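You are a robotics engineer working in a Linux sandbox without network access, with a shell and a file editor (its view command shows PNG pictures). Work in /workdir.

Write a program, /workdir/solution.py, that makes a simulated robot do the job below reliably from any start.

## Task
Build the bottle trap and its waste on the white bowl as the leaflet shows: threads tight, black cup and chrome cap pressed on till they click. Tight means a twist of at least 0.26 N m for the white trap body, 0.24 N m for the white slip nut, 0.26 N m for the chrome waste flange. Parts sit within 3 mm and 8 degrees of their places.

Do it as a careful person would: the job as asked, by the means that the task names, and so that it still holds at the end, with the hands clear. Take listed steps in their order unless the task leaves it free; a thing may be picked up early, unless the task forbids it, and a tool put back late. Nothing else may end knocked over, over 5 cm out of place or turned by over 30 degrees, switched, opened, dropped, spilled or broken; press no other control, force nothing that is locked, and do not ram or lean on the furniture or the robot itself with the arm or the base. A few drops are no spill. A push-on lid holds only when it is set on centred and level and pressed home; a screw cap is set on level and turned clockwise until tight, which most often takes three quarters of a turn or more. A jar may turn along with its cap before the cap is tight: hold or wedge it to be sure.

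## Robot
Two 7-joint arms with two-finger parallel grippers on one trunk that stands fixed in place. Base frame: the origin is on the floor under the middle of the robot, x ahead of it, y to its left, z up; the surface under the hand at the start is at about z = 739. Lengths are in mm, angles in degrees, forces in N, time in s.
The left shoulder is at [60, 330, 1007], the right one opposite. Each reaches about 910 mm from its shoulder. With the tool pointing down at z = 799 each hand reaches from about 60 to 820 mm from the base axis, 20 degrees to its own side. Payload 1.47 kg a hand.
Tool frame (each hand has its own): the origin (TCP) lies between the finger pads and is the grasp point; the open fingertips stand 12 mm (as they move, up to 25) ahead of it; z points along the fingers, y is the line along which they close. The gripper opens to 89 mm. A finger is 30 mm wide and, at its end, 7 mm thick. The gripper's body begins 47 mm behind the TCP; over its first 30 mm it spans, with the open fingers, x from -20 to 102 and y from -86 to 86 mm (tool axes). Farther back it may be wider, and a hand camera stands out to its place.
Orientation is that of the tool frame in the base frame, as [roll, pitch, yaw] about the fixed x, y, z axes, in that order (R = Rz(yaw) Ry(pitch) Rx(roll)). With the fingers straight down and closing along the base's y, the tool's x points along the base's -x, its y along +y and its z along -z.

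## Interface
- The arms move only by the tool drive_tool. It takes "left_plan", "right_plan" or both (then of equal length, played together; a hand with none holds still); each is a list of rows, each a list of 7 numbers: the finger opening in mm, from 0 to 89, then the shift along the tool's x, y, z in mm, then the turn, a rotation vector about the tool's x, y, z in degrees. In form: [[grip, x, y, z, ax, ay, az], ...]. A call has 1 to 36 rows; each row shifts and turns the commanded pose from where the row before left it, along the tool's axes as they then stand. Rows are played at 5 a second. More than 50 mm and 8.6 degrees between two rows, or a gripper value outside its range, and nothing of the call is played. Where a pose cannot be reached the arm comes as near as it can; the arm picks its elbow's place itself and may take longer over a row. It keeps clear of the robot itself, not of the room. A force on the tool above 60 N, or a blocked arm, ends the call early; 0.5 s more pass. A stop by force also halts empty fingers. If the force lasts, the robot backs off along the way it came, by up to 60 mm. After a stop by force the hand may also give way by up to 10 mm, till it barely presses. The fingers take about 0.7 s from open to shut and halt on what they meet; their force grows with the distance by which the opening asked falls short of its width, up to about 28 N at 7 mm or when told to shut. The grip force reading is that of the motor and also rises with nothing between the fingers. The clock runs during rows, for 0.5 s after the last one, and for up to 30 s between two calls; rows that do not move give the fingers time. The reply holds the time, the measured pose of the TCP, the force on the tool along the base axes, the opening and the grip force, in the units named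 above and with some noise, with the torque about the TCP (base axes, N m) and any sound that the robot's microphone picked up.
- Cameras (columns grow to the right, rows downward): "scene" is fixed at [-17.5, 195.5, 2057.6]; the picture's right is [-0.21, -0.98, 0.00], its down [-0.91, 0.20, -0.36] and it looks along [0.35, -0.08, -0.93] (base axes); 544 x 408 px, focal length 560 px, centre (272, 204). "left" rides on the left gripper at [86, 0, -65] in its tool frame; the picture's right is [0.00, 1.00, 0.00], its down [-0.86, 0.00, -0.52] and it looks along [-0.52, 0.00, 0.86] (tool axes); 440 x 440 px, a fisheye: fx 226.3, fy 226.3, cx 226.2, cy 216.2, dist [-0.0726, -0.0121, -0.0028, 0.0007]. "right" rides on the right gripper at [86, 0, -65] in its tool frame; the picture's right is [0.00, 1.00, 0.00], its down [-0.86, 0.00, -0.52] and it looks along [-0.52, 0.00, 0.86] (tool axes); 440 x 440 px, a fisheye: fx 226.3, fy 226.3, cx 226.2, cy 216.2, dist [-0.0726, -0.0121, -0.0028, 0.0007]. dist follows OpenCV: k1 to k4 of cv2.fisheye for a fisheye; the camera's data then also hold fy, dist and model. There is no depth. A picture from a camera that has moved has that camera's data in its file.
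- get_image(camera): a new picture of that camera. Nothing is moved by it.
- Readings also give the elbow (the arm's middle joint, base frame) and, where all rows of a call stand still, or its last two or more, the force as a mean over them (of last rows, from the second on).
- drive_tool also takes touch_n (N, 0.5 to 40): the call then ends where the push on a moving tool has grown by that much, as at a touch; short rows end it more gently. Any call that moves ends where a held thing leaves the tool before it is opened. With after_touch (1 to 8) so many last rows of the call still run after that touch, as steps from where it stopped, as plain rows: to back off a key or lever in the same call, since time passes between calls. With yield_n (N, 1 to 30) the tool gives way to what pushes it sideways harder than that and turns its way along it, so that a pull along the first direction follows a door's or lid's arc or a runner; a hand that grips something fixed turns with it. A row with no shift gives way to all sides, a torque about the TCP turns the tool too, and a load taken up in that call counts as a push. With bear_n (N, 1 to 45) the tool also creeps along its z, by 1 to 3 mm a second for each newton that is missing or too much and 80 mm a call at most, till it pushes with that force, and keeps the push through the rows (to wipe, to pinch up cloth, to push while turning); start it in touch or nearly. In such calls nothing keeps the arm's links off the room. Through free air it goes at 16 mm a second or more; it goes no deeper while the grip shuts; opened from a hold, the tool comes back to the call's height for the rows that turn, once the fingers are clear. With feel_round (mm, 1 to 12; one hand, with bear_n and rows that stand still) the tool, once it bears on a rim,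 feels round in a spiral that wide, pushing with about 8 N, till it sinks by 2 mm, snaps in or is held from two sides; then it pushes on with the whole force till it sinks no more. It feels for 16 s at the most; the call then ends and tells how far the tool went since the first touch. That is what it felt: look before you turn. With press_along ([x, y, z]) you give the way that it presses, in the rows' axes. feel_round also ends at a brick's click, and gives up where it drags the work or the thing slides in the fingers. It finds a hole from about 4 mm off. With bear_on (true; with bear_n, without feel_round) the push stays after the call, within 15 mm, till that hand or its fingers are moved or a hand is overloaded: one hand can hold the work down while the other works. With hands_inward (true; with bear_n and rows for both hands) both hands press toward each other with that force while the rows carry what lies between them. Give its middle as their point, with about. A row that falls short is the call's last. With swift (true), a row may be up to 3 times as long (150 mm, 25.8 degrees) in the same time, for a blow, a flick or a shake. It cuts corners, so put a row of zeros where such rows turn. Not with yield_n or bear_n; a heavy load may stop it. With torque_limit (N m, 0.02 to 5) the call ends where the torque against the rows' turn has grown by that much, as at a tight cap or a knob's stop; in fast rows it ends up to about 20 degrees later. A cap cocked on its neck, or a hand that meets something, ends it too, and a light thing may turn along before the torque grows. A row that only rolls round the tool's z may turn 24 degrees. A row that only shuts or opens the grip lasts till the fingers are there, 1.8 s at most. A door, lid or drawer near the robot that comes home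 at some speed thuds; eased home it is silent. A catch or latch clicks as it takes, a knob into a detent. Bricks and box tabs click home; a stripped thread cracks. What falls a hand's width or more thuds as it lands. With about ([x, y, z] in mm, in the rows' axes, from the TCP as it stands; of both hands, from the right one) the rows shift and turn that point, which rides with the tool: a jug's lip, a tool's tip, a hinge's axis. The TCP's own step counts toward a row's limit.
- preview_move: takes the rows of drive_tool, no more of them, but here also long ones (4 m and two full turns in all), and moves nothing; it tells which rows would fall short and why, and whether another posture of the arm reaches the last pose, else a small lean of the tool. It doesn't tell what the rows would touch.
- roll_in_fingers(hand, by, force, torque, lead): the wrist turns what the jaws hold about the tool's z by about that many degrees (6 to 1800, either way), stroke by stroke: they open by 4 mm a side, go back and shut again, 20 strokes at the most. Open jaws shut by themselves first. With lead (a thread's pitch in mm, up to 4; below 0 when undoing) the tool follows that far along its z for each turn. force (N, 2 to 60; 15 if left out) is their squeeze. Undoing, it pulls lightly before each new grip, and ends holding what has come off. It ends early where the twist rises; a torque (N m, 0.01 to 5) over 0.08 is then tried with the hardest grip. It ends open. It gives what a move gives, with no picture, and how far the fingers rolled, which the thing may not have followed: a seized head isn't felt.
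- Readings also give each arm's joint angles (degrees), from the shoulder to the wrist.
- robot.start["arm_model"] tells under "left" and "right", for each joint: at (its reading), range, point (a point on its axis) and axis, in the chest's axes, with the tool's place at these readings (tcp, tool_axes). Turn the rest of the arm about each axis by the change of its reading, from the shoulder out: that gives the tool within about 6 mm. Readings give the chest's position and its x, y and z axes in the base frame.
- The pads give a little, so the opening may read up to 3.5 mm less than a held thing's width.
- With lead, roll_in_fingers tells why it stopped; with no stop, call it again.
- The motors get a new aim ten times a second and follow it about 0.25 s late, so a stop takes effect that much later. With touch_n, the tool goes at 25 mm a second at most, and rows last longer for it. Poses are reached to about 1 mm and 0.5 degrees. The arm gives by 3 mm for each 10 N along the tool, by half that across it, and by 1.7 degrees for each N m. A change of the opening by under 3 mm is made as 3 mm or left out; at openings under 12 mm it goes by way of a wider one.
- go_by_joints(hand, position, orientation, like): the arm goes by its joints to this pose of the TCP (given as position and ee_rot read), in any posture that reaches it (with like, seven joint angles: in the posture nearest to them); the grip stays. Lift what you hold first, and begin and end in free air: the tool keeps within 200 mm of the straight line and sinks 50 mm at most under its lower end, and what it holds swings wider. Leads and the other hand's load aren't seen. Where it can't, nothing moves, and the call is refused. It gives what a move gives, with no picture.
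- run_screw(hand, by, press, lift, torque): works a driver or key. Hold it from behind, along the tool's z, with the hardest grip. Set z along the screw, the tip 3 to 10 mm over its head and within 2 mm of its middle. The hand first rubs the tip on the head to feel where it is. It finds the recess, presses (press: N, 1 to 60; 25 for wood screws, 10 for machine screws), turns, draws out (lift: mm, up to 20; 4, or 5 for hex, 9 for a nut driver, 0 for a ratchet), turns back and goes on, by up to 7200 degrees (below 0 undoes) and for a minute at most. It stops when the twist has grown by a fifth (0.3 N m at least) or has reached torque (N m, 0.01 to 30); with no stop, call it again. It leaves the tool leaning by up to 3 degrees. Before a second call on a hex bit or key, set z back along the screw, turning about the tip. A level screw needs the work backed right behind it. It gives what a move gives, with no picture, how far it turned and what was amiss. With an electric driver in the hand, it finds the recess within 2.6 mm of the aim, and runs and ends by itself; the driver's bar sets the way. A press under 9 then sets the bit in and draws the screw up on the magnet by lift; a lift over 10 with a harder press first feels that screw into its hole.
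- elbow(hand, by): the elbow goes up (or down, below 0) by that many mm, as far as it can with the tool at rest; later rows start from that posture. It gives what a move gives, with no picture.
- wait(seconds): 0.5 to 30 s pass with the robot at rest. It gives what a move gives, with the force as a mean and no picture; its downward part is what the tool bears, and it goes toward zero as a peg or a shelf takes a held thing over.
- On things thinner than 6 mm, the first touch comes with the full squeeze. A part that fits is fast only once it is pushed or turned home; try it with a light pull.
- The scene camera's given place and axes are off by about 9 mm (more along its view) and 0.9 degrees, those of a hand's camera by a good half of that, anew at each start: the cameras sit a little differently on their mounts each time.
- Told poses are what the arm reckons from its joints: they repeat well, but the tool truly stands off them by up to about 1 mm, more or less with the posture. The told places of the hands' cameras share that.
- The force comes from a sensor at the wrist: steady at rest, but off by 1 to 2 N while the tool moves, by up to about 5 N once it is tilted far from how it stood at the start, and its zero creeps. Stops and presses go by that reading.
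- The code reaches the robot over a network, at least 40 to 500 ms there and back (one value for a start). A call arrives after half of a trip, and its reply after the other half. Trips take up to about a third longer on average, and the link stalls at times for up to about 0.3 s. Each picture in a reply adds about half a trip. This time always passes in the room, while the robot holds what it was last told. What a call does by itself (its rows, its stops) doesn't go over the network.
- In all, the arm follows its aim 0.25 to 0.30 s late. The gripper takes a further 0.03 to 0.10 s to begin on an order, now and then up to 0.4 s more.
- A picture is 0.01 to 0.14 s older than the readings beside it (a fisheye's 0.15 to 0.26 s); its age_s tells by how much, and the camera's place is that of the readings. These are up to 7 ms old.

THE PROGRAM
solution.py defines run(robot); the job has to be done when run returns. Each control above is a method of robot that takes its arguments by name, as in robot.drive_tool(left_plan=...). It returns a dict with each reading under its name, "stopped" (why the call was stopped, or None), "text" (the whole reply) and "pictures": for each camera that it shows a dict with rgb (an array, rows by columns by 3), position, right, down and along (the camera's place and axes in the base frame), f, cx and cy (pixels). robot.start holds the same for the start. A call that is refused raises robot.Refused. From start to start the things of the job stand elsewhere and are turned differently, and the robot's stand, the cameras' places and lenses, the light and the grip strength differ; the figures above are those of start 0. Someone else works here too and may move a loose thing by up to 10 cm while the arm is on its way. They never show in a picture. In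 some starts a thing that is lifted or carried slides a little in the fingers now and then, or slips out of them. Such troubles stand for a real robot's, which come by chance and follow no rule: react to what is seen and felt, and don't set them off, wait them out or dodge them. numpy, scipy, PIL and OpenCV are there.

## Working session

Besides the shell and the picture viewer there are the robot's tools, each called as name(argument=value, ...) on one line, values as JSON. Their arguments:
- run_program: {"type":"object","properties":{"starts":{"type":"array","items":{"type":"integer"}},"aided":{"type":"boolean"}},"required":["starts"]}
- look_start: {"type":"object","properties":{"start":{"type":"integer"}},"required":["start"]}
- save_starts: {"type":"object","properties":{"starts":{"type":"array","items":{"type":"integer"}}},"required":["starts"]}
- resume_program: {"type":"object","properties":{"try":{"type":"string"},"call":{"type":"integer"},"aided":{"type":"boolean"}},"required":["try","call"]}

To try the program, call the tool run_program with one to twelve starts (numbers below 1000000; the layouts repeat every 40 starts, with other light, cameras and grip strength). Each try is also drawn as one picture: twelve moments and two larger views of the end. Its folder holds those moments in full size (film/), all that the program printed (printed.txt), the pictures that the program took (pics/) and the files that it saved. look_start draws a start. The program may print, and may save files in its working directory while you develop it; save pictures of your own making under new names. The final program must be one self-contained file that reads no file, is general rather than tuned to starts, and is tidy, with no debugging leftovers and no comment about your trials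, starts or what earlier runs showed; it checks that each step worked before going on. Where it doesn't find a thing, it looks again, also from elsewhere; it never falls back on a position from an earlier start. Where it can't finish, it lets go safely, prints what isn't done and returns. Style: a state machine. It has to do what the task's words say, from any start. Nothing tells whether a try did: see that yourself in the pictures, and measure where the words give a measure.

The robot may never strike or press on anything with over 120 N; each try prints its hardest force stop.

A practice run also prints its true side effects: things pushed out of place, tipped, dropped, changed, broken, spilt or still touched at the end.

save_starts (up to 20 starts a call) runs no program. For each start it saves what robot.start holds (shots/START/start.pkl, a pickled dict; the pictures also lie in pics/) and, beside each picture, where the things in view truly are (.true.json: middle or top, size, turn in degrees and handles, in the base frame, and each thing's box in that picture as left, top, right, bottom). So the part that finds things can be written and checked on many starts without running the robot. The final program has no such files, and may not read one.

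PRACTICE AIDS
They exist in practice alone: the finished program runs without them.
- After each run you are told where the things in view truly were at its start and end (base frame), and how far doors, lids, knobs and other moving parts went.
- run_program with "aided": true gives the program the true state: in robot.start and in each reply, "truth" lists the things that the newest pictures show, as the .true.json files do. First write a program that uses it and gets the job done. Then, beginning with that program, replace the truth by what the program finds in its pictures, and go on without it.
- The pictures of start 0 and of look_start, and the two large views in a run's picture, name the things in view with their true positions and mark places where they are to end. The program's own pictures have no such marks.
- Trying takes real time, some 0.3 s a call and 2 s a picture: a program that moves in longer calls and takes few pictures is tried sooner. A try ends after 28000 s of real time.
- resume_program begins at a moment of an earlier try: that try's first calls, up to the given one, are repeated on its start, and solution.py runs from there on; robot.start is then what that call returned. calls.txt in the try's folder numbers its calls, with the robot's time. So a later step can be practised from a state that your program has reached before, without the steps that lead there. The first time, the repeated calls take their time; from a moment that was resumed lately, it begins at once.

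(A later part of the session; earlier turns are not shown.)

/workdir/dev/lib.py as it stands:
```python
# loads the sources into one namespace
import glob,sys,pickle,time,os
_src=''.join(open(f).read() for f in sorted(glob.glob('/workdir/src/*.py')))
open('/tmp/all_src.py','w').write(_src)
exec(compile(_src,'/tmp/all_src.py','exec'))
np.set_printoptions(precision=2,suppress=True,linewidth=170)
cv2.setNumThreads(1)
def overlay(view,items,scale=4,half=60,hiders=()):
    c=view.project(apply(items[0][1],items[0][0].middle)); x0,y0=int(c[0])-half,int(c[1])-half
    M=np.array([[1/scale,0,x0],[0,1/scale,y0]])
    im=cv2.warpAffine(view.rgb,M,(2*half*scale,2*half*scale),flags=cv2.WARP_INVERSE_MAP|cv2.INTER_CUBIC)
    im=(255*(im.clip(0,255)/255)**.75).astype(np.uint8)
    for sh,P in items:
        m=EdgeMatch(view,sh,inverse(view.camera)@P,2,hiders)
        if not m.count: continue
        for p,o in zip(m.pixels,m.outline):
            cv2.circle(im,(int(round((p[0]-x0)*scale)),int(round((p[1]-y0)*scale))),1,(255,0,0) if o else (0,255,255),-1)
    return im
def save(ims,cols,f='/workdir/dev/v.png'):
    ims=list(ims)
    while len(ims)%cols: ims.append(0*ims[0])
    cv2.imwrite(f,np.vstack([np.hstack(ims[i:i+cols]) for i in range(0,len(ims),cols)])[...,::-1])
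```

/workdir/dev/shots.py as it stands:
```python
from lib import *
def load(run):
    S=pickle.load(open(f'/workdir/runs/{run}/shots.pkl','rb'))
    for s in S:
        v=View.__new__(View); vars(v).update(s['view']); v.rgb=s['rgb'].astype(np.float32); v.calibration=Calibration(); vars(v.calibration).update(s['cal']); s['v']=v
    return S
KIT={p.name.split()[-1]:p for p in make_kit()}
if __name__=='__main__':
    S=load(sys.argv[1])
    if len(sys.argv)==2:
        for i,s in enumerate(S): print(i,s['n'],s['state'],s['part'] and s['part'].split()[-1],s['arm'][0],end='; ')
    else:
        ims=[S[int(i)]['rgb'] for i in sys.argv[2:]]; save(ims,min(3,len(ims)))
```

run_program(starts=[0,1,3,6,9,13,17,22,24,28,31,36], aided=true)

```text
start 0: the program ran to its end; ended at 532 s after 325 calls; force stops 0; side effects: none; picture: runs/022_start0/film.png
truly, at the start (base frame, mm): green bowl seal middle [332.0, 131.0, 749.0], turned 86.0 degrees; grey inlet pipe middle [509.0, 232.0, 795.0], turned 62.0 degrees; blue cone washer middle [361.0, 342.0, 752.0], turned 65.0 degrees; yellow basin gasket middle [536.0, -248.0, 744.0], turned -176.0 degrees; teal hair catcher middle [516.0, -26.0, 770.0], turned 24.0 degrees; white trap body middle [442.0, 362.0, 772.0], turned 174.0 degrees; white slip nut middle [581.0, -93.0, 758.0], turned 29.0 degrees; black waste cup middle [457.0, 126.0, 771.0], turned -26.0 degrees; chrome waste flange middle [413.0, -41.0, 764.0], turned 24.0 degrees; chrome waste cap middle [416.0, -202.0, 757.0], turned 111.0 degrees; white trap bowl middle [539.0, 106.0, 776.0], turned -86.0 degrees; trap parts board middle [494.0, 103.0, 751.0], turned -86.0 degrees
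truly, at the end (base frame, mm): grey inlet pipe middle [540.0, 106.0, 893.0], turned 32.0 degrees; blue cone washer middle [361.0, 342.0, 752.0], turned 65.0 degrees; yellow basin gasket middle [536.0, -248.0, 744.0], turned -176.0 degrees; teal hair catcher middle [516.0, -26.0, 770.0], turned 24.0 degrees; white trap body middle [526.0, 104.0, 834.0], turned -172.0 degrees; white slip nut middle [581.0, -93.0, 758.0], turned 29.0 degrees; black waste cup middle [457.0, 126.0, 771.0], turned -26.0 degrees; chrome waste flange middle [413.0, -41.0, 764.0], turned 24.0 degrees; chrome waste cap middle [416.0, -202.0, 757.0], turned 111.0 degrees; trap parts board middle [495.0, 103.0, 751.0], turned -86.0 degrees; white trap bowl middle [540.0, 106.0, 776.0], turned 96.0 degrees
setbacks built 3 t=531 real=1142 grasp(washer)@310: the blue cone washer has moved | grasp(washer)@319: the blue cone washer has moved | grasp(washer)@325: there is no way to take the blue cone washer | locate(washer)@325: there is no way to take the blue cone washer | locate(washer)@325: there is no way to take the blue cone washer

start 1: the program ran to its end; ended at 624 s after 333 calls; force stops 0; side effects: none; picture: runs/022_start1/film.png
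truly, at the start (base frame, mm): green bowl seal middle [415.0, 185.0, 751.0], turned 149.0 degrees; grey inlet pipe middle [513.0, 217.0, 794.0], turned -176.0 degrees; blue cone washer middle [379.0, 317.0, 751.0], turned 69.0 degrees; yellow basin gasket middle [626.0, -175.0, 752.0], turned 158.0 degrees; teal hair catcher middle [486.0, -105.0, 768.0], turned 87.0 degrees; white trap body middle [489.0, 410.0, 769.0], turned 95.0 degrees; white slip nut middle [439.0, 82.0, 756.0], turned 150.0 degrees; black waste cup middle [485.0, -221.0, 769.0], turned -11.0 degrees; chrome waste flange middle [387.0, -44.0, 762.0], turned -13.0 degrees; chrome waste cap middle [387.0, -199.0, 756.0], turned 79.0 degrees; white trap bowl middle [536.0, 88.0, 774.0], turned -89.0 degrees; trap parts board middle [491.0, 88.0, 750.0], turned -89.0 degrees; trap leaflet middle [816.0, 55.0, 870.0], turned -82.0 degrees
truly, at the end (base frame, mm): grey inlet pipe middle [535.0, 89.0, 892.0], turned 153.0 degrees; blue cone washer middle [379.0, 317.0, 751.0], turned 69.0 degrees; yellow basin gasket middle [626.0, -175.0, 752.0], turned 158.0 degrees; teal hair catcher middle [486.0, -105.0, 768.0], turned 87.0 degrees; white trap body middle [541.0, 76.0, 832.0], turned -65.0 degrees; white slip nut middle [439.0, 82.0, 756.0], turned 150.0 degrees; black waste cup middle [485.0, -221.0, 769.0], turned -11.0 degrees; chrome waste flange middle [387.0, -44.0, 762.0], turned -13.0 degrees; chrome waste cap middle [387.0, -199.0, 756.0], turned 79.0 degrees; trap parts board middle [491.0, 88.0, 750.0], turned -89.0 degrees; white trap bowl middle [536.0, 89.0, 774.0], turned -149.0 degrees
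setbacks built 3 t=623 real=1251 grasp(washer)@296: the blue cone washer has moved | grasp(washer)@305: the blue cone washer has moved | grasp(washer)@314: the blue cone washer has moved | grasp(washer)@323: the blue cone washer has moved | grasp(washer)@332: the blue cone washer has moved

start 3: the program ran to its end; ended at 574 s after 300 calls; force stops 0; side effects: tr body is still touched; picture: runs/022_start3/film.png
truly, at the start (base frame, mm): green bowl seal middle [464.0, 68.0, 754.0], turned -171.0 degrees; grey inlet pipe middle [691.0, 184.0, 799.0], turned -83.0 degrees; blue cone washer middle [691.0, 265.0, 756.0], turned 22.0 degrees; yellow basin gasket middle [513.0, -148.0, 757.0], turned 73.0 degrees; teal hair catcher middle [627.0, -225.0, 774.0], turned -175.0 degrees; white trap body middle [694.0, 417.0, 770.0], turned 144.0 degrees; white slip nut middle [505.0, 173.0, 762.0], turned -76.0 degrees; black waste cup middle [742.0, -4.0, 775.0], turned -12.0 degrees; chrome waste flange middle [540.0, -56.0, 768.0], turned 0.0 degrees; chrome waste cap middle [650.0, -118.0, 761.0], turned -87.0 degrees; trap parts board middle [626.0, 60.0, 755.0], turned -83.0 degrees; white trap bowl middle [670.0, 65.0, 780.0], turned -83.0 degrees
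truly, at the end (base frame, mm): grey inlet pipe middle [691.0, 184.0, 799.0], turned -83.0 degrees; blue cone washer middle [691.0, 265.0, 756.0], turned 22.0 degrees; yellow basin gasket middle [513.0, -148.0, 757.0], turned 73.0 degrees; teal hair catcher middle [627.0, -225.0, 774.0], turned -175.0 degrees; white trap body middle [670.0, 52.0, 838.0], turned -97.0 degrees; white slip nut middle [505.0, 173.0, 762.0], turned -76.0 degrees; black waste cup middle [742.0, -3.0, 775.0], turned -12.0 degrees; chrome waste flange middle [540.0, -56.0, 768.0], turned 0.0 degrees; chrome waste cap middle [650.0, -118.0, 761.0], turned -87.0 degrees; white trap bowl middle [671.0, 66.0, 780.0], turned 96.0 degrees; trap parts board middle [626.0, 60.0, 755.0], turned -83.0 degrees; trap leaflet middle [911.0, 71.0, 875.0], turned -84.0 degrees
setbacks built 1 t=573 real=1281 screw(body)@218: the left arm didn't get there: stopped in row 11 (left hand): the arm was blocked; the commanded pose is now the measured one | screw(body)@240: the left arm didn't get there: stopped in row 1 (left hand): the arm was blocked; the commanded pose is now the measured one | screw(body)@260: the left arm didn't get there: stopped in row 11 (left hand): the arm was blocked; the commanded pose is now the measured one | screw(body)@280: the left arm didn't get there: stopped in row 11 (left hand): the arm was blocked; the commanded pose is now the measured one | screw(body)@300: the left arm didn't get there: stopped in row 11 (left hand): the arm was blocked; the commanded pose is now the measured one

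start 6: the program ran to its end; ended at 219 s after 150 calls; force stops 0; side effects: none; picture: runs/022_start6/film.png
truly, at the start (base frame, mm): green bowl seal middle [442.0, 75.0, 753.0], turned -4.0 degrees; grey inlet pipe middle [670.0, -94.0, 798.0], turned 85.0 degrees; blue cone washer middle [569.0, 260.0, 755.0], turned 144.0 degrees; yellow basin gasket middle [476.0, -18.0, 756.0], turned 66.0 degrees; teal hair catcher middle [466.0, -173.0, 773.0], turned -11.0 degrees; white trap body middle [770.0, 290.0, 773.0], turned 9.0 degrees; white slip nut middle [447.0, 152.0, 758.0], turned -115.0 degrees; black waste cup middle [504.0, -352.0, 765.0], turned -117.0 degrees; chrome waste flange middle [467.0, -250.0, 767.0], turned 31.0 degrees; chrome waste cap middle [584.0, -168.0, 760.0], turned 132.0 degrees; trap parts board middle [595.0, 32.0, 754.0], turned -96.0 degrees; white trap bowl middle [640.0, 28.0, 779.0], turned -96.0 degrees
truly, at the end (base frame, mm): green bowl seal middle [640.0, 27.0, 805.0], turned 15.0 degrees; grey inlet pipe middle [670.0, -94.0, 798.0], turned 85.0 degrees; blue cone washer middle [569.0, 260.0, 755.0], turned 144.0 degrees; yellow basin gasket middle [476.0, -18.0, 756.0], turned 66.0 degrees; teal hair catcher middle [466.0, -173.0, 773.0], turned -11.0 degrees; white trap body middle [770.0, 290.0, 773.0], turned 9.0 degrees; white slip nut middle [447.0, 152.0, 758.0], turned -115.0 degrees; black waste cup middle [504.0, -352.0, 765.0], turned -117.0 degrees; chrome waste flange middle [467.0, -250.0, 767.0], turned 31.0 degrees; chrome waste cap middle [584.0, -168.0, 760.0], turned 132.0 degrees; white trap bowl middle [640.0, 27.0, 779.0], turned -97.0 degrees; trap parts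 board middle [595.0, 32.0, 754.0], turned -96.0 degrees; trap leaflet middle [898.0, -72.0, 875.0], turned -90.0 degrees
setbacks built 1 t=219 real=322 locate(body)@150: there is no way to take the white trap body | locate(body)@150: there is no way to take the white trap body | locate(body)@150: there is no way to take the white trap body | locate(body)@150: there is no way to take the white trap body | locate(body)@150: there is no way to take the white trap body

start 9: the program ran to its end; ended at 604 s after 379 calls; force stops 0; side effects: none; picture: runs/022_start9/film.png
truly, at the start (base frame, mm): green bowl seal middle [362.0, -143.0, 760.0], turned 158.0 degrees; grey inlet pipe middle [476.0, -20.0, 803.0], turned -167.0 degrees; blue cone washer middle [371.0, 92.0, 760.0], turned 149.0 degrees; yellow basin gasket middle [501.0, -179.0, 761.0], turned 119.0 degrees; teal hair catcher middle [294.0, -240.0, 778.0], turned -115.0 degrees; white trap body middle [509.0, 170.0, 780.0], turned 86.0 degrees; white slip nut middle [274.0, -3.0, 766.0], turned -171.0 degrees; black waste cup middle [506.0, -391.0, 779.0], turned -70.0 degrees; chrome waste flange middle [311.0, -379.0, 772.0], turned -83.0 degrees; chrome waste cap middle [405.0, -272.0, 765.0], turned 20.0 degrees; white trap bowl middle [451.0, -87.0, 784.0], turned -91.0 degrees; trap parts board middle [406.0, -87.0, 759.0], turned -91.0 degrees; trap leaflet middle [729.0, -83.0, 879.0], turned -89.0 degrees
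truly, at the end (base frame, mm): grey inlet pipe middle [451.0, -88.0, 901.0], turned -137.0 degrees; blue cone washer middle [353.0, 60.0, 760.0], turned 149.0 degrees; yellow basin gasket middle [501.0, -179.0, 761.0], turned 119.0 degrees; teal hair catcher middle [294.0, -240.0, 778.0], turned -115.0 degrees; white trap body middle [462.0, -79.0, 842.0], turned 39.0 degrees; white slip nut middle [275.0, -3.0, 766.0], turned -171.0 degrees; black waste cup middle [506.0, -391.0, 779.0], turned -70.0 degrees; chrome waste flange middle [311.0, -379.0, 772.0], turned -83.0 degrees; chrome waste cap middle [406.0, -272.0, 765.0], turned 20.0 degrees; trap parts board middle [406.0, -87.0, 759.0], turned -91.0 degrees; white trap bowl middle [451.0, -88.0, 784.0], turned 27.0 degrees; trap leaflet middle [729.0, -83.0, 879.0], turned -89.0 degrees
setbacks built 3 t=604 real=1274 press(seal)@145: the green bowl seal stands -3.1 mm off its place | grasp(washer)@358: the blue cone washer has moved | locate(washer)@364: the blue cone washer has moved | grasp(washer)@373: the blue cone washer has moved | grasp(washer)@379: there is no way to take the blue cone washer

start 13: the program ran to its end; ended at 618 s after 338 calls; force stops 0; side effects: none; picture: runs/022_start13/film.png
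truly, at the start (base frame, mm): green bowl seal middle [306.0, -30.0, 756.0], turned 108.0 degrees; grey inlet pipe middle [365.0, 77.0, 802.0], turned -71.0 degrees; blue cone washer middle [534.0, 114.0, 759.0], turned -103.0 degrees; yellow basin gasket middle [325.0, -286.0, 759.0], turned 164.0 degrees; teal hair catcher middle [478.0, -230.0, 776.0], turned 127.0 degrees; white trap body middle [578.0, 269.0, 778.0], turned -119.0 degrees; white slip nut middle [394.0, -45.0, 764.0], turned 77.0 degrees; black waste cup middle [582.0, -159.0, 777.0], turned -43.0 degrees; chrome waste flange middle [387.0, -151.0, 770.0], turned -88.0 degrees; chrome waste cap middle [468.0, -322.0, 763.0], turned -137.0 degrees; white trap bowl middle [512.0, -36.0, 782.0], turned -88.0 degrees; trap parts board middle [467.0, -38.0, 758.0], turned -88.0 degrees
truly, at the end (base frame, mm): grey inlet pipe middle [513.0, -37.0, 900.0], turned -71.0 degrees; blue cone washer middle [535.0, 114.0, 759.0], turned -103.0 degrees; yellow basin gasket middle [324.0, -286.0, 759.0], turned 164.0 degrees; teal hair catcher middle [478.0, -230.0, 776.0], turned 127.0 degrees; white trap body middle [520.0, -25.0, 840.0], turned 60.0 degrees; white slip nut middle [394.0, -45.0, 764.0], turned 77.0 degrees; black waste cup middle [583.0, -159.0, 777.0], turned -43.0 degrees; chrome waste flange middle [387.0, -151.0, 770.0], turned -88.0 degrees; chrome waste cap middle [468.0, -322.0, 763.0], turned -137.0 degrees; white trap bowl middle [513.0, -37.0, 782.0], turned 61.0 degrees; trap parts board middle [467.0, -38.0, 758.0], turned -88.0 degrees; trap leaflet middle [787.0, -43.0, 878.0], turned -79.0 degrees
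setbacks built 3 t=618 real=1183 grasp(seal)@118: the green bowl seal has moved | grasp(washer)@311: the blue cone washer has moved | grasp(washer)@320: the blue cone washer has moved | grasp(washer)@329: the blue cone washer has moved | grasp(washer)@338: the blue cone washer has moved

start 17: the program ran to its end; ended at 699 s after 357 calls; force stops 0; side effects: none; picture: runs/022_start17/film.png
truly, at the start (base frame, mm): green bowl seal middle [295.0, -3.0, 752.0], turned 179.0 degrees; grey inlet pipe middle [578.0, -67.0, 798.0], turned -52.0 degrees; blue cone washer middle [486.0, 218.0, 755.0], turned 39.0 degrees; yellow basin gasket middle [362.0, -347.0, 756.0], turned -55.0 degrees; teal hair catcher middle [342.0, -262.0, 773.0], turned -2.0 degrees; white trap body middle [481.0, 102.0, 775.0], turned -97.0 degrees; white slip nut middle [420.0, -26.0, 761.0], turned -6.0 degrees; black waste cup middle [520.0, -152.0, 774.0], turned 34.0 degrees; chrome waste flange middle [392.0, -184.0, 767.0], turned 155.0 degrees; chrome waste cap middle [445.0, -328.0, 760.0], turned 10.0 degrees; white trap bowl middle [500.0, -45.0, 779.0], turned -91.0 degrees; trap parts board middle [455.0, -45.0, 754.0], turned -91.0 degrees
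truly, at the end (base frame, mm): grey inlet pipe middle [500.0, -46.0, 896.0], turned -8.0 degrees; blue cone washer middle [486.0, 218.0, 755.0], turned 39.0 degrees; yellow basin gasket middle [362.0, -347.0, 756.0], turned -55.0 degrees; teal hair catcher middle [342.0, -262.0, 773.0], turned -2.0 degrees; white trap body middle [507.0, -34.0, 837.0], turned 60.0 degrees; white slip nut middle [420.0, -27.0, 761.0], turned -6.0 degrees; black waste cup middle [520.0, -152.0, 774.0], turned 34.0 degrees; chrome waste flange middle [392.0, -184.0, 767.0], turned 155.0 degrees; chrome waste cap middle [445.0, -328.0, 760.0], turned 10.0 degrees; white trap bowl middle [500.0, -46.0, 779.0], turned 156.0 degrees; trap parts board middle [455.0, -45.0, 754.0], turned -91.0 degrees; trap leaflet middle [754.0, -46.0, 874.0], turned -86.0 degrees
setbacks built 3 t=698 real=1382 grasp(washer)@318: the blue cone washer has moved | grasp(washer)@327: the blue cone washer has moved | grasp(washer)@339: the blue cone washer has moved | grasp(washer)@348: the blue cone washer has moved | grasp(washer)@357: the blue cone washer has moved

start 22: the program ran to its end; ended at 516 s after 333 calls; force stops 0; side effects: none; picture: runs/022_start22/film.png
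truly, at the start (base frame, mm): green bowl seal middle [310.0, -40.0, 762.0], turned 36.0 degrees; grey inlet pipe middle [574.0, -27.0, 805.0], turned -163.0 degrees; blue cone washer middle [407.0, 235.0, 762.0], turned -15.0 degrees; yellow basin gasket middle [512.0, -402.0, 762.0], turned -178.0 degrees; teal hair catcher middle [448.0, -198.0, 780.0], turned -137.0 degrees; white trap body middle [523.0, 215.0, 782.0], turned -178.0 degrees; white slip nut middle [423.0, -105.0, 768.0], turned -156.0 degrees; black waste cup middle [538.0, -156.0, 781.0], turned -124.0 degrees; chrome waste flange middle [375.0, -199.0, 774.0], turned -85.0 degrees; chrome waste cap middle [441.0, -269.0, 767.0], turned -71.0 degrees; white trap bowl middle [494.0, -77.0, 786.0], turned -85.0 degrees; trap parts board middle [449.0, -82.0, 761.0], turned -85.0 degrees; trap leaflet middle [764.0, -93.0, 882.0], turned -83.0 degrees
truly, at the end (base frame, mm): grey inlet pipe middle [494.0, -78.0, 903.0], turned -149.0 degrees; blue cone washer middle [407.0, 235.0, 762.0], turned -15.0 degrees; yellow basin gasket middle [512.0, -403.0, 762.0], turned -178.0 degrees; teal hair catcher middle [448.0, -198.0, 780.0], turned -137.0 degrees; white trap body middle [500.0, -66.0, 844.0], turned 61.0 degrees; white slip nut middle [423.0, -105.0, 768.0], turned -156.0 degrees; black waste cup middle [538.0, -156.0, 781.0], turned -124.0 degrees; chrome waste flange middle [375.0, -199.0, 774.0], turned -85.0 degrees; chrome waste cap middle [441.0, -269.0, 767.0], turned -71.0 degrees; white trap bowl middle [494.0, -78.0, 786.0], turned -19.0 degrees; trap parts board middle [449.0, -82.0, 761.0], turned -85.0 degrees
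setbacks built 3 t=516 real=999 grasp(washer)@292: the blue cone washer has moved | grasp(washer)@301: the blue cone washer has moved | grasp(washer)@310: the blue cone washer has moved | grasp(washer)@319: the blue cone washer has moved | grasp(washer)@333: the blue cone washer has moved

start 24: the program ran to its end; ended at 291 s after 177 calls; force stops 0; side effects: none; picture: runs/022_start24/film.png
truly, at the start (base frame, mm): green bowl seal middle [537.0, 66.0, 763.0], turned -4.0 degrees; grey inlet pipe middle [585.0, -59.0, 806.0], turned -166.0 degrees; blue cone washer middle [621.0, 247.0, 763.0], turned 111.0 degrees; yellow basin gasket middle [754.0, -309.0, 764.0], turned -89.0 degrees; teal hair catcher middle [552.0, -150.0, 780.0], turned -16.0 degrees; white trap body middle [768.0, 262.0, 776.0], turned 28.0 degrees; white slip nut middle [458.0, -115.0, 765.0], turned -161.0 degrees; black waste cup middle [695.0, -206.0, 781.0], turned 96.0 degrees; chrome waste flange middle [594.0, -298.0, 774.0], turned -167.0 degrees; chrome waste cap middle [600.0, -220.0, 768.0], turned 93.0 degrees; trap parts board middle [613.0, -25.0, 762.0], turned -85.0 degrees; white trap bowl middle [658.0, -22.0, 786.0], turned -85.0 degrees
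truly, at the end (base frame, mm): green bowl seal middle [657.0, -22.0, 813.0], turned -33.0 degrees; grey inlet pipe middle [511.0, 82.0, 806.0], turned -166.0 degrees; blue cone washer middle [621.0, 247.0, 763.0], turned 111.0 degrees; yellow basin gasket middle [754.0, -309.0, 764.0], turned -89.0 degrees; teal hair catcher middle [552.0, -150.0, 780.0], turned -16.0 degrees; white trap body middle [768.0, 262.0, 776.0], turned 28.0 degrees; white slip nut middle [458.0, -115.0, 765.0], turned -161.0 degrees; black waste cup middle [695.0, -206.0, 781.0], turned 96.0 degrees; chrome waste flange middle [594.0, -298.0, 774.0], turned -167.0 degrees; chrome waste cap middle [600.0, -220.0, 768.0], turned 93.0 degrees; white trap bowl middle [658.0, -21.0, 786.0], turned -85.0 degrees; trap leaflet middle [913.0, -7.0, 882.0], turned -85.0 degrees; trap parts board middle [613.0, -25.0, 762.0], turned -85.0 degrees
setbacks built 1 t=290 real=416 grasp(body)@177: there is no way to take the white trap body | locate(body)@177: there is no way to take the white trap body | locate(body)@177: there is no way to take the white trap body | locate(body)@177: there is no way to take the white trap body | locate(body)@177: there is no way to take the white trap body

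start 28: the program ran to its end; ended at 511 s after 300 calls; force stops 0; side effects: tr body is still touched; picture: runs/022_start28/film.png
truly, at the start (base frame, mm): green bowl seal middle [577.0, 76.0, 749.0], turned -95.0 degrees; grey inlet pipe middle [683.0, 59.0, 792.0], turned 47.0 degrees; blue cone washer middle [547.0, 265.0, 749.0], turned -56.0 degrees; yellow basin gasket middle [661.0, -335.0, 750.0], turned 42.0 degrees; teal hair catcher middle [603.0, -241.0, 767.0], turned -95.0 degrees; white trap body middle [698.0, 199.0, 769.0], turned -63.0 degrees; white slip nut middle [493.0, -194.0, 755.0], turned -104.0 degrees; black waste cup middle [761.0, 66.0, 768.0], turned -167.0 degrees; chrome waste flange middle [586.0, -146.0, 761.0], turned -116.0 degrees; chrome waste cap middle [550.0, -315.0, 754.0], turned 121.0 degrees; trap parts board middle [628.0, -29.0, 748.0], turned -96.0 degrees; white trap bowl middle [673.0, -34.0, 773.0], turned -96.0 degrees
truly, at the end (base frame, mm): green bowl seal middle [673.0, -34.0, 799.0], turned 3.0 degrees; grey inlet pipe middle [683.0, 59.0, 792.0], turned 47.0 degrees; blue cone washer middle [547.0, 265.0, 749.0], turned -56.0 degrees; yellow basin gasket middle [661.0, -335.0, 750.0], turned 42.0 degrees; teal hair catcher middle [603.0, -241.0, 767.0], turned -95.0 degrees; white trap body middle [670.0, -47.0, 831.0], turned -103.0 degrees; white slip nut middle [493.0, -194.0, 755.0], turned -104.0 degrees; black waste cup middle [761.0, 66.0, 768.0], turned -167.0 degrees; chrome waste flange middle [586.0, -146.0, 761.0], turned -116.0 degrees; chrome waste cap middle [550.0, -315.0, 754.0], turned 121.0 degrees; white trap bowl middle [673.0, -34.0, 773.0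], turned 34.0 degrees; trap parts board middle [628.0, -29.0, 748.0], turned -96.0 degrees; trap leaflet middle [913.0, -123.0, 869.0], turned -95.0 degrees
setbacks built 1 t=511 real=1089 screw(body)@219: the right arm didn't get there: stopped in row 11 (right hand): the arm was blocked; the commanded pose is now the measured one | screw(body)@239: the right arm didn't get there: stopped in row 11 (right hand): the arm was blocked; the commanded pose is now the measured one | screw(body)@259: the right arm didn't get there: stopped in row 11 (right hand): the arm was blocked; the commanded pose is now the measured one | screw(body)@279: the right arm didn't get there: stopped in row 11 (right hand): the arm was blocked; the commanded pose is now the measured one | screw(body)@299: the right arm didn't get there: stopped in row 11 (right hand): the arm was blocked; the commanded pose is now the measured one

start 31: the program ran to its end; ended at 291 s after 194 calls; force stops 0; side effects: none; picture: runs/022_start31/film.png
truly, at the start (base frame, mm): green bowl seal middle [735.0, 43.0, 756.0], turned 44.0 degrees; grey inlet pipe middle [623.0, 21.0, 799.0], turned -116.0 degrees; blue cone washer middle [527.0, 187.0, 756.0], turned -176.0 degrees; yellow basin gasket middle [751.0, -105.0, 757.0], turned -65.0 degrees; teal hair catcher middle [557.0, -187.0, 773.0], turned 73.0 degrees; white trap body middle [686.0, 312.0, 771.0], turned 37.0 degrees; white slip nut middle [481.0, -142.0, 761.0], turned 63.0 degrees; black waste cup middle [572.0, -431.0, 765.0], turned 120.0 degrees; chrome waste flange middle [630.0, -175.0, 767.0], turned 162.0 degrees; chrome waste cap middle [543.0, -320.0, 760.0], turned -34.0 degrees; trap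 parts board middle [615.0, -42.0, 755.0], turned -84.0 degrees; white trap bowl middle [660.0, -37.0, 779.0], turned -84.0 degrees
truly, at the end (base frame, mm): green bowl seal middle [659.0, -37.0, 806.0], turned 15.0 degrees; grey inlet pipe middle [624.0, 19.0, 799.0], turned -109.0 degrees; blue cone washer middle [527.0, 187.0, 756.0], turned -176.0 degrees; yellow basin gasket middle [751.0, -105.0, 757.0], turned -65.0 degrees; teal hair catcher middle [557.0, -187.0, 773.0], turned 73.0 degrees; white trap body middle [686.0, 312.0, 771.0], turned 37.0 degrees; white slip nut middle [481.0, -142.0, 761.0], turned 63.0 degrees; black waste cup middle [572.0, -431.0, 765.0], turned 120.0 degrees; chrome waste flange middle [630.0, -175.0, 767.0], turned 162.0 degrees; chrome waste cap middle [543.0, -320.0, 760.0], turned -34.0 degrees; white trap bowl middle [659.0, -37.0, 779.0], turned -85.0 degrees; trap parts board middle [615.0, -42.0, 755.0], turned -84.0 degrees; trap leaflet middle [924.0, -3.0, 875.0], turned -89.0 degrees
setbacks built 1 t=291 real=431 grasp(seal)@117: the green bowl seal has moved | grasp(pipe)@194: the grey inlet pipe has slipped out | locate(body)@194: there is no way to take the white trap body | locate(body)@194: there is no way to take the white trap body | locate(body)@194: there is no way to take the white trap body

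start 36: the program ran to its end; ended at 714 s after 376 calls; force stops 1, the hardest at 62 N; side effects: none; picture: runs/022_start36/film.png
truly, at the start (base frame, mm): green bowl seal middle [380.0, 42.0, 754.0], turned -124.0 degrees; grey inlet pipe middle [655.0, -38.0, 797.0], turned 39.0 degrees; blue cone washer middle [385.0, 238.0, 754.0], turned 23.0 degrees; yellow basin gasket middle [663.0, -157.0, 755.0], turned -56.0 degrees; teal hair catcher middle [543.0, -197.0, 771.0], turned 91.0 degrees; white trap body middle [518.0, 317.0, 771.0], turned -130.0 degrees; white slip nut middle [496.0, 1.0, 759.0], turned -67.0 degrees; black waste cup middle [572.0, -128.0, 772.0], turned 9.0 degrees; chrome waste flange middle [438.0, -123.0, 765.0], turned -49.0 degrees; chrome waste cap middle [572.0, -301.0, 758.0], turned 69.0 degrees; white trap bowl middle [578.0, -1.0, 777.0], turned -85.0 degrees; trap parts board middle [534.0, -5.0, 753.0], turned -85.0 degrees
truly, at the end (base frame, mm): green bowl seal middle [579.0, 0.0, 804.0], turned 113.0 degrees; grey inlet pipe middle [578.0, 1.0, 896.0], turned 68.0 degrees; blue cone washer middle [385.0, 238.0, 754.0], turned 23.0 degrees; yellow basin gasket middle [663.0, -157.0, 755.0], turned -56.0 degrees; teal hair catcher middle [543.0, -197.0, 771.0], turned 91.0 degrees; white trap body middle [567.0, -9.0, 835.0], turned -146.0 degrees; white slip nut middle [496.0, 1.0, 759.0], turned -67.0 degrees; black waste cup middle [572.0, -128.0, 772.0], turned 9.0 degrees; chrome waste flange middle [438.0, -123.0, 765.0], turned -49.0 degrees; chrome waste cap middle [572.0, -301.0, 758.0], turned 69.0 degrees; trap parts board middle [533.0, -5.0, 753.0], turned -85.0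 degrees; white trap bowl middle [579.0, -1.0, 777.0], turned 152.0 degrees
setbacks built 3 t=713 real=1465 screw(body)@260: the right arm didn't get there: stopped in row 1 (right hand): the force on the tool passed its limit at 62 N (the readings are from  | grasp(washer)@349: the blue cone washer has moved | grasp(washer)@358: the blue cone washer has moved | grasp(washer)@367: the blue cone washer has moved | grasp(washer)@376: the blue cone washer has moved
```

```bash
cd /workdir; grep -v "^    \." runs/022_start13/log.txt | cut -c1-190 | sed -n '/== locate washer/,$p' | head -14; cd dev; for n in 13 1 0; do python3 shots.py 022_start$n | tr ';' '\n' | grep "grasp washer" | head -1; done
```

```text
== locate washer 299 557s real 1104
   refine washer 0.88 true [535.0, 114.0, 759.0] z-1 yaw-103 t0 err [0.7 0.9 0.3] t0.0 yaw-0
   fit is_at washer 0.87 moved [-0.1  0.2 -0. ] true [535.0, 114.0, 759.0] z-1 yaw-103 t0 err [0.6 1.1 0.3] t0.0 yaw-0
== grasp washer 307 570s real 1118
   fit is_at washer 0.00 moved [0. 0. 0.] true [535.0, 114.0, 759.0] z-1 yaw-103 t0 err [0.7 0.9 0.3] t0.0 yaw-0
GRASP: the blue cone washer has moved
== recover washer 311 576s real 1126
== choose washer 311 576s real 1126
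== locate washer 311 576s real 1126
   refine washer 0.87 true [535.0, 114.0, 759.0] z-1 yaw-103 t0 err [0.5 0.8 0.3] t0.0 yaw-0
   fit is_at washer 0.86 moved [-0.1  0.1  0. ] true [535.0, 114.0, 759.0] z-1 yaw-103 t0 err [0.4 1.  0.3] t0.0 yaw-0
== grasp washer 317 585s real 1137
   fit is_at washer 0.00 moved [0. 0. 0.] true [535.0, 114.0, 759.0] z-1 yaw-103 t0 err [0.5 0.8 0.3] t0.0 yaw-0
GRASP: the blue cone washer has moved
 52 311 grasp washer l
 49 296 grasp washer l
 50 310 grasp washer l
```

```bash
cd /workdir/dev; python3 - <<'E'
from shots import *
ims=[]
for r,i in (('13',52),('1',49),('13',28)):
    s=load('022_start'+r)[i]; print(s['state'],s['part']); ims.append(s['rgb'])
save(ims,3)
E
```

```text
grasp blue cone washer
grasp blue cone washer
grasp green bowl seal
```

View /workdir/dev/v.png

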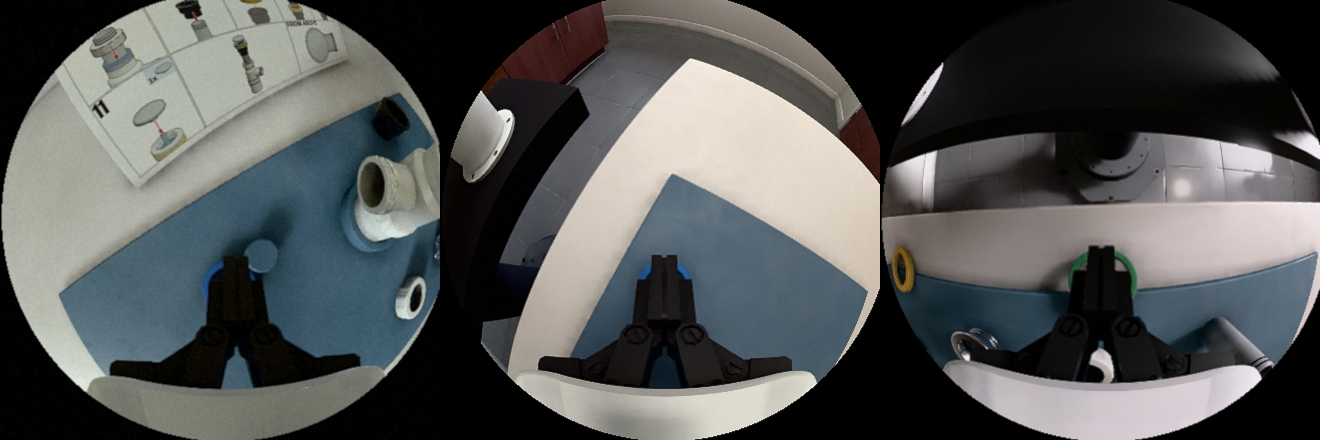

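```bash
cd /workdir; sed -n '/== screw body/,/== recover/p' runs/022_start3/log.txt | cut -c1-170 | awk 'NR<14 || NR>34' | head -48
```

```text
== screw body 175 295s real 450
    . 176 297s l go<approach 3 [661.   57.1 998.1] F [ 0.2 -0.1 -0.3] Tz 0.03 g 62.3  j3=-1
    . 177 298s l set_grip<go 1 [661.1  56.9 999.1] F [-0.1 -0.1 -0.4] Tz 0.00 g 53.9  j3=-1
    . 178 300s l go<approach J [640.7 142.6 917. ] F [ 0.7 -1.3  0. ] Tz 0.12 g 54.2 dq1 j3=-1
    . 179 302s l go<approach J [657.9  73.1 954.6] F [-0.1  0.4  0.3] Tz 0.00 g 53.9 dq0 j3=-0
    . 180 303s l go<approach 2 [670.9  66.7 940. ] F [0.  0.1 0.7] Tz 0.00 g 54.2  j3=-0
   wrench left 0 12.709515003317193 300.70951500331716
    . 181 306s l reach_in<descend 10 [671.   66.8 892.8] F [0.  0.1 0.6] Tz 0.00 g 53.9  j3=-0
    . 182 310s l roll<go_round 13 [671.3  67.4 892.4] F [-0.2  0.2  0.1] Tz 0.01 g 54.2  j3=46
   twist 0.01 turned 0
    . 183 312s l set_grip<_bear 1 [670.4  66.9 892.7] F [-0.1  0.   0.5] Tz 0.01 g 42.0  j3=46
    . 184 314s l _bear<turn 5 [670.6  66.8 889.6] F [ 0. -1. 18.] Tz 0.02 g 41.6  j3=46
    . 185 320s l turn<screw_body 25 [670.7  66.9 889.5] F [ 0.6 -0.2 17.6] Tz -0.14 g 41.3  j3=14
    . 204 375s l _bear<turn 5 [670.6  66.9 885.2] F [-0.8  0.3 17.2] Tz 0.01 g 42.0  j3=1
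    . 205 383s l turn<run_on 36 [669.4  66.4 882.7] F [ 0.4 -0.2 16.3] Tz 0.02 g 42.0  j3=48
    . 206 385s l _bear<release 5 [670.7  66.5 884.5] F [-0.9 -0.8  0.4] Tz 0.00 g 42.0  j3=48
    . 207 386s l set_grip<release 1 [670.8  67.3 885.7] F [-0.3  0.2  0.4] Tz -0.01 g 53.9  j3=48
    . 208 390s l roll<go_round 13 [671.1  67.1 885.9] F [-0.4  0.5  0.2] Tz 0.00 g 53.9  j3=0
   twist 0.00 turned 1060
    . 209 392s l set_grip<_bear 1 [670.8  66.8 885.4] F [-0.3  0.6  0.5] Tz -0.01 g 42.0  j3=0
    . 210 394s l _bear<turn 5 [670.1  66.6 883.3] F [-0.8 -0.1 16.8] Tz -0.05 g 42.0  j3=-0
    . 211 404s l turn<run_on 30 [670.5  66.6 882.2] F [0.1 0.2 1.1] Tz -0.01 g 41.6  j3=13 stopped in row 29 (left hand): the torque grew by the amount asked
    . 212 405s l set_grip<release 1 [670.4  66.5 882.1] F [-0.2  0.4  0.3] Tz 0.00 g 53.9  j3=13
    . 213 406s l roll<go_round 1 [670.6  67.2 882. ] F [-0.1  0.4  0.4] Tz 0.00 g 53.9  j3=10
    . 214 407s l set_grip<change_hold 1 [670.5  67.  881.9] F [-0.2  0.4  0.4] Tz -0.01 g 66.1  j3=10
    . 215 410s l reach_in<descend 10 [670.9  66.6 836.5] F [-0.1  0.5  0.7] Tz 0.00 g 66.1  j3=9
   twist -0.00 turned 1129
    . 216 412s l set_grip<_bear 1 [670.9  66.6 836.3] F [-0.1  0.5  0.7] Tz 0.00 g 52.8  j3=9
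    . 217 415s l _bear<turn 11 [671.2  66.5 833.1] F [-2.3  1.2  3.3] Tz 0.00 g 52.5  j3=9 stopped in row 11 (left hand): the arm was blocked
    . 218 416s l set_grip<release 1 [671.5  66.4 833.1] F [-0.1  0.4  2.9] Tz 0.00 g 65.5  j3=9
SCREW: the left arm didn't get there: stopped in row 11 (left hand): the arm was blocked; the commanded pose is now the measured one
== recover body 218 416s real 911
== screw body 225 429s real 928
    . 226 432s l set_grip<go 1 [671.2  67.4 935.4] F [-0.3  0.5  0.2] Tz 0.00 g 53.5  j3=0
    . 227 434s l go<approach J [671.1  67.  939.7] F [0.1 0.6 0.4] Tz 0.00 g 53.5 dq2 j3=-2
   wrench left 0 12.709515003317193 300.70951500331716
    . 228 437s l reach_in<descend 11 [670.9  67.3 885.6] F [-0.2  0.7  0.5] Tz 0.01 g 53.5  j3=-2
   twist 0.01 turned 1129
    . 229 438s l set_grip<_bear 1 [670.9  67.2 885.6] F [-0.7  0.6  2.8] Tz 0.01 g 41.6  j3=-2
    . 230 440s l _bear<turn 5 [670.6  67.  882.4] F [ 0.1 -0.1 16.9] Tz -0.04 g 41.6  j3=-2
    . 231 442s l turn<run_on 6 [670.2  66.9 882.4] F [-0.2  0.6  1.8] Tz -0.02 g 41.6  j3=-2 stopped in row 3 (left hand): the torque grew by the amount asked
    . 232 443s l set_grip<release 1 [670.3  67.  882.3] F [-0.2  0.6  0.5] Tz 0.00 g 53.5  j3=-2
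    . 233 444s l roll<go_round 3 [670.3  66.5 881.7] F [0.  0.5 0.3] Tz -0.02 g 53.5  j3=8
    . 234 446s l set_grip<change_hold 1 [670.4  67.  881.7] F [-0.3  0.6  0.4] Tz -0.02 g 65.5  j3=8
    . 235 448s l reach_in<descend 10 [671.2  67.3 835.7] F [-0.3  0.8  0.5] Tz 0.01 g 65.5  j3=7
   twist 0.00 turned 1130
    . 236 450s l set_grip<_bear 1 [671.7  67.2 836.6] F [0.  0.4 1.1] Tz 0.00 g 53.2  j3=7
    . 237 453s l _bear<turn 11 [671.   67.4 832.9] F [-2.1  1.2 42.3] Tz 0.00 g 53.2  j3=7
```

```bash
cd /workdir; grep -B14 -A3 "passed its limit" runs/022_start36/log.txt | cut -c1-170 | head -20; echo; sed -n '/== set_on seal/,/== choose/p' runs/022_start9/log.txt | grep -v see_load | cut -c1-170 | head -42; echo; sed -n '/== grasp pipe/,/== choose/p' runs/022_start31/log.txt | cut -c1-170
```

```text
    . 250 497s r reach_in<descend 10 [578.   -2.2 833.2] F [ 0.4 -0.2  0.1] Tz 0.00 g 66.0  j3=-18
   twist 0.01 turned 1131
    . 251 499s r set_grip<_bear 1 [578.   -2.3 833.7] F [ 0.3 -0.1  0.2] Tz 0.00 g 52.8  j3=-18
    . 252 502s r _bear<turn 10 [577.7  -2.  830.1] F [ 0.3 -0.7 40.7] Tz 0.02 g 52.8  j3=-18
    . 253 503s r turn<nip 1 [577.6  -2.1 830. ] F [ 1.   0.2 40.2] Tz 0.02 g 52.8  j3=-18
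   twist 0.02 turned 1135
    . 254 504s r turn<nip 1 [577.6  -1.7 830. ] F [ 0.4 -1.  40.9] Tz 0.02 g 52.8  j3=-19
   twist 0.02 turned 1139
    . 255 505s r turn<nip 1 [577.5  -1.9 830. ] F [ 0.4  0.2 40.8] Tz 0.00 g 52.8  j3=-20
   twist 0.00 turned 1143
    . 256 506s r turn<nip 1 [577.6  -1.5 830. ] F [ 0.  -1.  40.9] Tz 0.04 g 52.8  j3=-20
   twist 0.04 turned 1147
    . 257 508s r turn<nip 1 [577.5  -2.  829.9] F [ 0.9  0.2 40.6] Tz 0.02 g 52.8  j3=-21
   twist 0.02 turned 1151
    . 258 509s r turn<nip 1 [577.8  -1.9 830.4] F [-0.9 -0.5  1.8] Tz 0.00 g 52.8  j3=-21 stopped in row 1 (right hand): the force on the tool passed its limit at 62 N (t
    . 259 510s r _bear<release 1 [578.   -1.6 833.1] F [ 0.8 -0.2  0. ] Tz 0.01 g 52.8  j3=-20
    . 260 512s r set_grip<release 1 [578.3  -1.5 833.8] F [ 0.5 -0.1 -0.1] Tz 0.01 g 66.0  j3=-20
SCREW: the right arm didn't get there: stopped in row 1 (right hand): the force on the tool passed its limit at 62 N (the readings are from after the stop); the commanded
== recover body 260 512s real 1089
    . 261 514s r back_out<recover 8 [577.4  -2.1 936.1] F [ 0.5 -0.1 -0.1] Tz 0.01 g 66.0  j3=-21

== set_on seal 123 187s real 233
    . 124 189s r go<approach 3 [ 362.3 -143.2  910.3] F [0.4 0.1 0.1] Tz 0.01 g 18.4  j3=3
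    . 125 190s r go<approach J [451.1 -87.4 894.4] F [-0.3  0.  -0.3] Tz 0.00 g 18.4 dq2 j3=2
    . 126 191s r go<approach 3 [451.1 -87.5 854.5] F [0.3 0.2 0. ] Tz 0.00 g 18.4  j3=2
   support 0.71 [ 0.5 -0.  -0. ] true [451.0, -87.0, 784.0] z-1 yaw-90 t0 err [ 0.8 -0.3  0.6] t0.0 yaw-0
    . 129 194s r set_on<run 3 [450.2 -88.1 841.9] F [ 0.2  0.1 -0.1] Tz 0.01 g 18.4  j3=2
    . 130 196s r lower<set_on 3 [450.7 -87.9 836.8] F [0.1 0.1 0.4] Tz 0.00 g 18.8  j3=2 stopped in row 3 (right hand): TOUCH
    . 131 197s r bear<set_on 3 [450.3 -88.  835. ] F [ 0.3  0.3 10.6] Tz 0.00 g 18.4  j3=2
    . 132 198s r bear<set_on 2 [450.4 -87.9 835.3] F [0.5 0.2 1.4] Tz 0.02 g 18.8  j3=2
    . 133 199s r set_grip<let_go 1 [450.2 -87.9 834.3] F [ 0.2  0.  -0.2] Tz 0.00 g 0.0  j3=2
    . 134 200s r back_out<let_go 3 [450.3 -88.  871.5] F [ 0.2  0.1 -0.1] Tz 0.00 g 0.0  j3=2
== press seal 134 200s real 264
    . 135 202s r set_grip<go 1 [450.4 -88.2 871.3] F [0.3 0.1 0. ] Tz 0.00 g 38.8  j3=2
    . 136 202s r go<approach 1 [450.7 -87.  871.2] F [ 0.2  0.1 -0.2] Tz 0.01 g 38.8  j3=2
    . 138 204s r press_home<press 1 [451.6 -87.1 865.6] F [0.2 0.1 0. ] Tz 0.00 g 38.8  j3=2
    . 139 207s r press_home<press 11 [451.9 -87.9 842.5] F [ 0.  -0.1  0.8] Tz 0.00 g 38.8  j3=2 stopped in row 10 (right hand): TOUCH
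    . 140 209s r bear<press_home 4 [448.8 -88.8 835.5] F [ 1.1 -0.8  8.3] Tz 0.01 g 39.1  j3=2
    . 141 210s r bear<press_home 2 [450.1 -88.9 834.7] F [-2.1 -3.2 19.3] Tz 0.07 g 40.9  j3=2
    . 142 212s r bear<press_home 3 [450.3 -88.8 834.8] F [-4.1 -5.8 36.3] Tz 0.03 g 38.4  j3=2
    . 143 213s r bear<press_home 6 [450.6 -88.  835.9] F [-1.3 -2.5  4.6] Tz -0.02 g 35.5  j3=2
    . 144 214s r back_out<press_home 3 [450.6 -86.5 859.7] F [0.1 0.  0.1] Tz -0.01 g 38.4  j3=3 stopped in row 3 (right hand): the held thing left the tool
    . 145 215s r back_out<press_home 1 [451.1 -87.9 870.3] F [ 0.2  0.  -0.2] Tz 0.00 g 38.4  j3=3
   pressed seal -3.1 clicks 0
PRESS: the green bowl seal stands -3.1 mm off its place
== recover seal 145 215s real 309
== inspect seal 145 215s real 309
    . 146 216s r go<look_at J [451.5 -87.1 870.8] F [ 0.3  0.2 -0.1] Tz -0.01 g 38.4 dq4 j3=4
    . 149 220s r go<look_at J [451.4 -87.4 870.6] F [ 0.1  0.  -0.1] Tz 0.00 g 38.4 dq0 j3=0
   fit find_on_stack seal 0.75 moved [-0.8 -0.8  1.5] true [451.0, -87.0, 814.0] z52 yaw128 t1 err [ 0.  -1.1 -1.4] t1.3 yaw-0
   fit find_on_stack seal 0.74 moved [-0.8 -0.8 -4.3] true [451.0, -87.0, 814.0] z52 yaw128 t1 err [ 0.  -1.1 -1.2] t1.1 yaw-0
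== press seal 151 222s real 317
    . 152 224s r go<approach J [452.1 -87.5 871.5] F [0.2 0.1 0. ] Tz 0.01 g 38.4 dq5 j3=4
    . 154 226s r press_home<press 1 [451.2 -87.3 866.4] F [0.1 0.2 0.1] Tz 0.01 g 38.4  j3=4
    . 155 229s r press_home<press 11 [451.5 -87.4 842.3] F [ 0.  -0.2  0.7] Tz 0.00 g 38.4  j3=5 stopped in row 11 (right hand): TOUCH
    . 156 231s r bear<press_home 4 [449.4 -86.5 838.3] F [-0.4  1.8 11.1] Tz -0.09 g 39.5  j3=5
    . 157 231s r bear<press_home 1 [449.6 -86.1 837.6] F [-1.9  0.4 18.3] Tz -0.01 g 40.1  j3=5
    . 158 233s r bear<press_home 3 [451.6 -87.1 837.2] F [-0.6 -1.6 31. ] Tz -0.01 g 41.2  j3=5
    . 159 235s r bear<press_home 6 [451.2 -86.9 838.6] F [-0.1 -0.4  2.7] Tz 0.00 g 38.0  j3=5
    . 160 236s r back_out<press_home 3 [451.1 -87.8 860.1] F [ 0.4  0.  -0.2] Tz 0.00 g 38.0  j3=5 stopped in row 3 (right hand): the held thing left the tool
    . 161 237s r back_out<press_home 1 [450.3 -87.2 870.8] F [0.3 0.1 0.1] Tz 0.00 g 38.0  j3=5
   pressed seal -0.8 clicks 0
== check seal 161 237s real 359

== grasp pipe 183 272s real 403
    . 184 277s r go<park J [ 364.2 -443.9 1086.6] F [-0.3  0.5  0.1] Tz 0.00 g 38.7 dq1 j3=-1
    . 185 278s l set_grip<go 1 [ 360.1  439.9 1087. ] F [ 0.2 -0.2  0.1] Tz 0.01 g 47.7  j3=-0
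    . 186 281s l go<approach J [619.7  24.8 898.2] F [-0.3  0.1 -0.7] Tz 0.00 g 47.7 dq1 j3=1
   fit is_at pipe 0.75 moved [-0.7  1.5  0. ] true [623.0, 21.0, 799.0] z-0 yaw-116 t0 err [-4.3  4.1 -0.2] t0.0 yaw0
   refine pipe 0.80 true [623.0, 21.0, 799.0] z-0 yaw-116 t0 err [-3.6  2.7 -0.2] t0.0 yaw0
    . 189 286s l reach_in<grasp 10 [618.8  22.1 849.8] F [ 0.   0.1 -0.3] Tz 0.00 g 47.7  j3=1
    . 190 288s l set_grip<grasp 1 [618.8  22.1 849.8] F [-0.1  0.4 -0.1] Tz 0.01 g 32.1  j3=1
    . 191 289s l back_out<grasp 4 [619.   22.6 897.6] F [-0.4  0.   0. ] Tz 0.01 g 3.9  j3=1 stopped in row 4 (left hand): the held thing left the tool
    . 192 290s l back_out<grasp 1 [619.7  23.8 898.5] F [-0.1  0.1  0. ] Tz -0.01 g 0.0  j3=1
GRASP: the grey inlet pipe has slipped out
== recover pipe 194 291s real 431
== choose pipe 194 291s real 431
```

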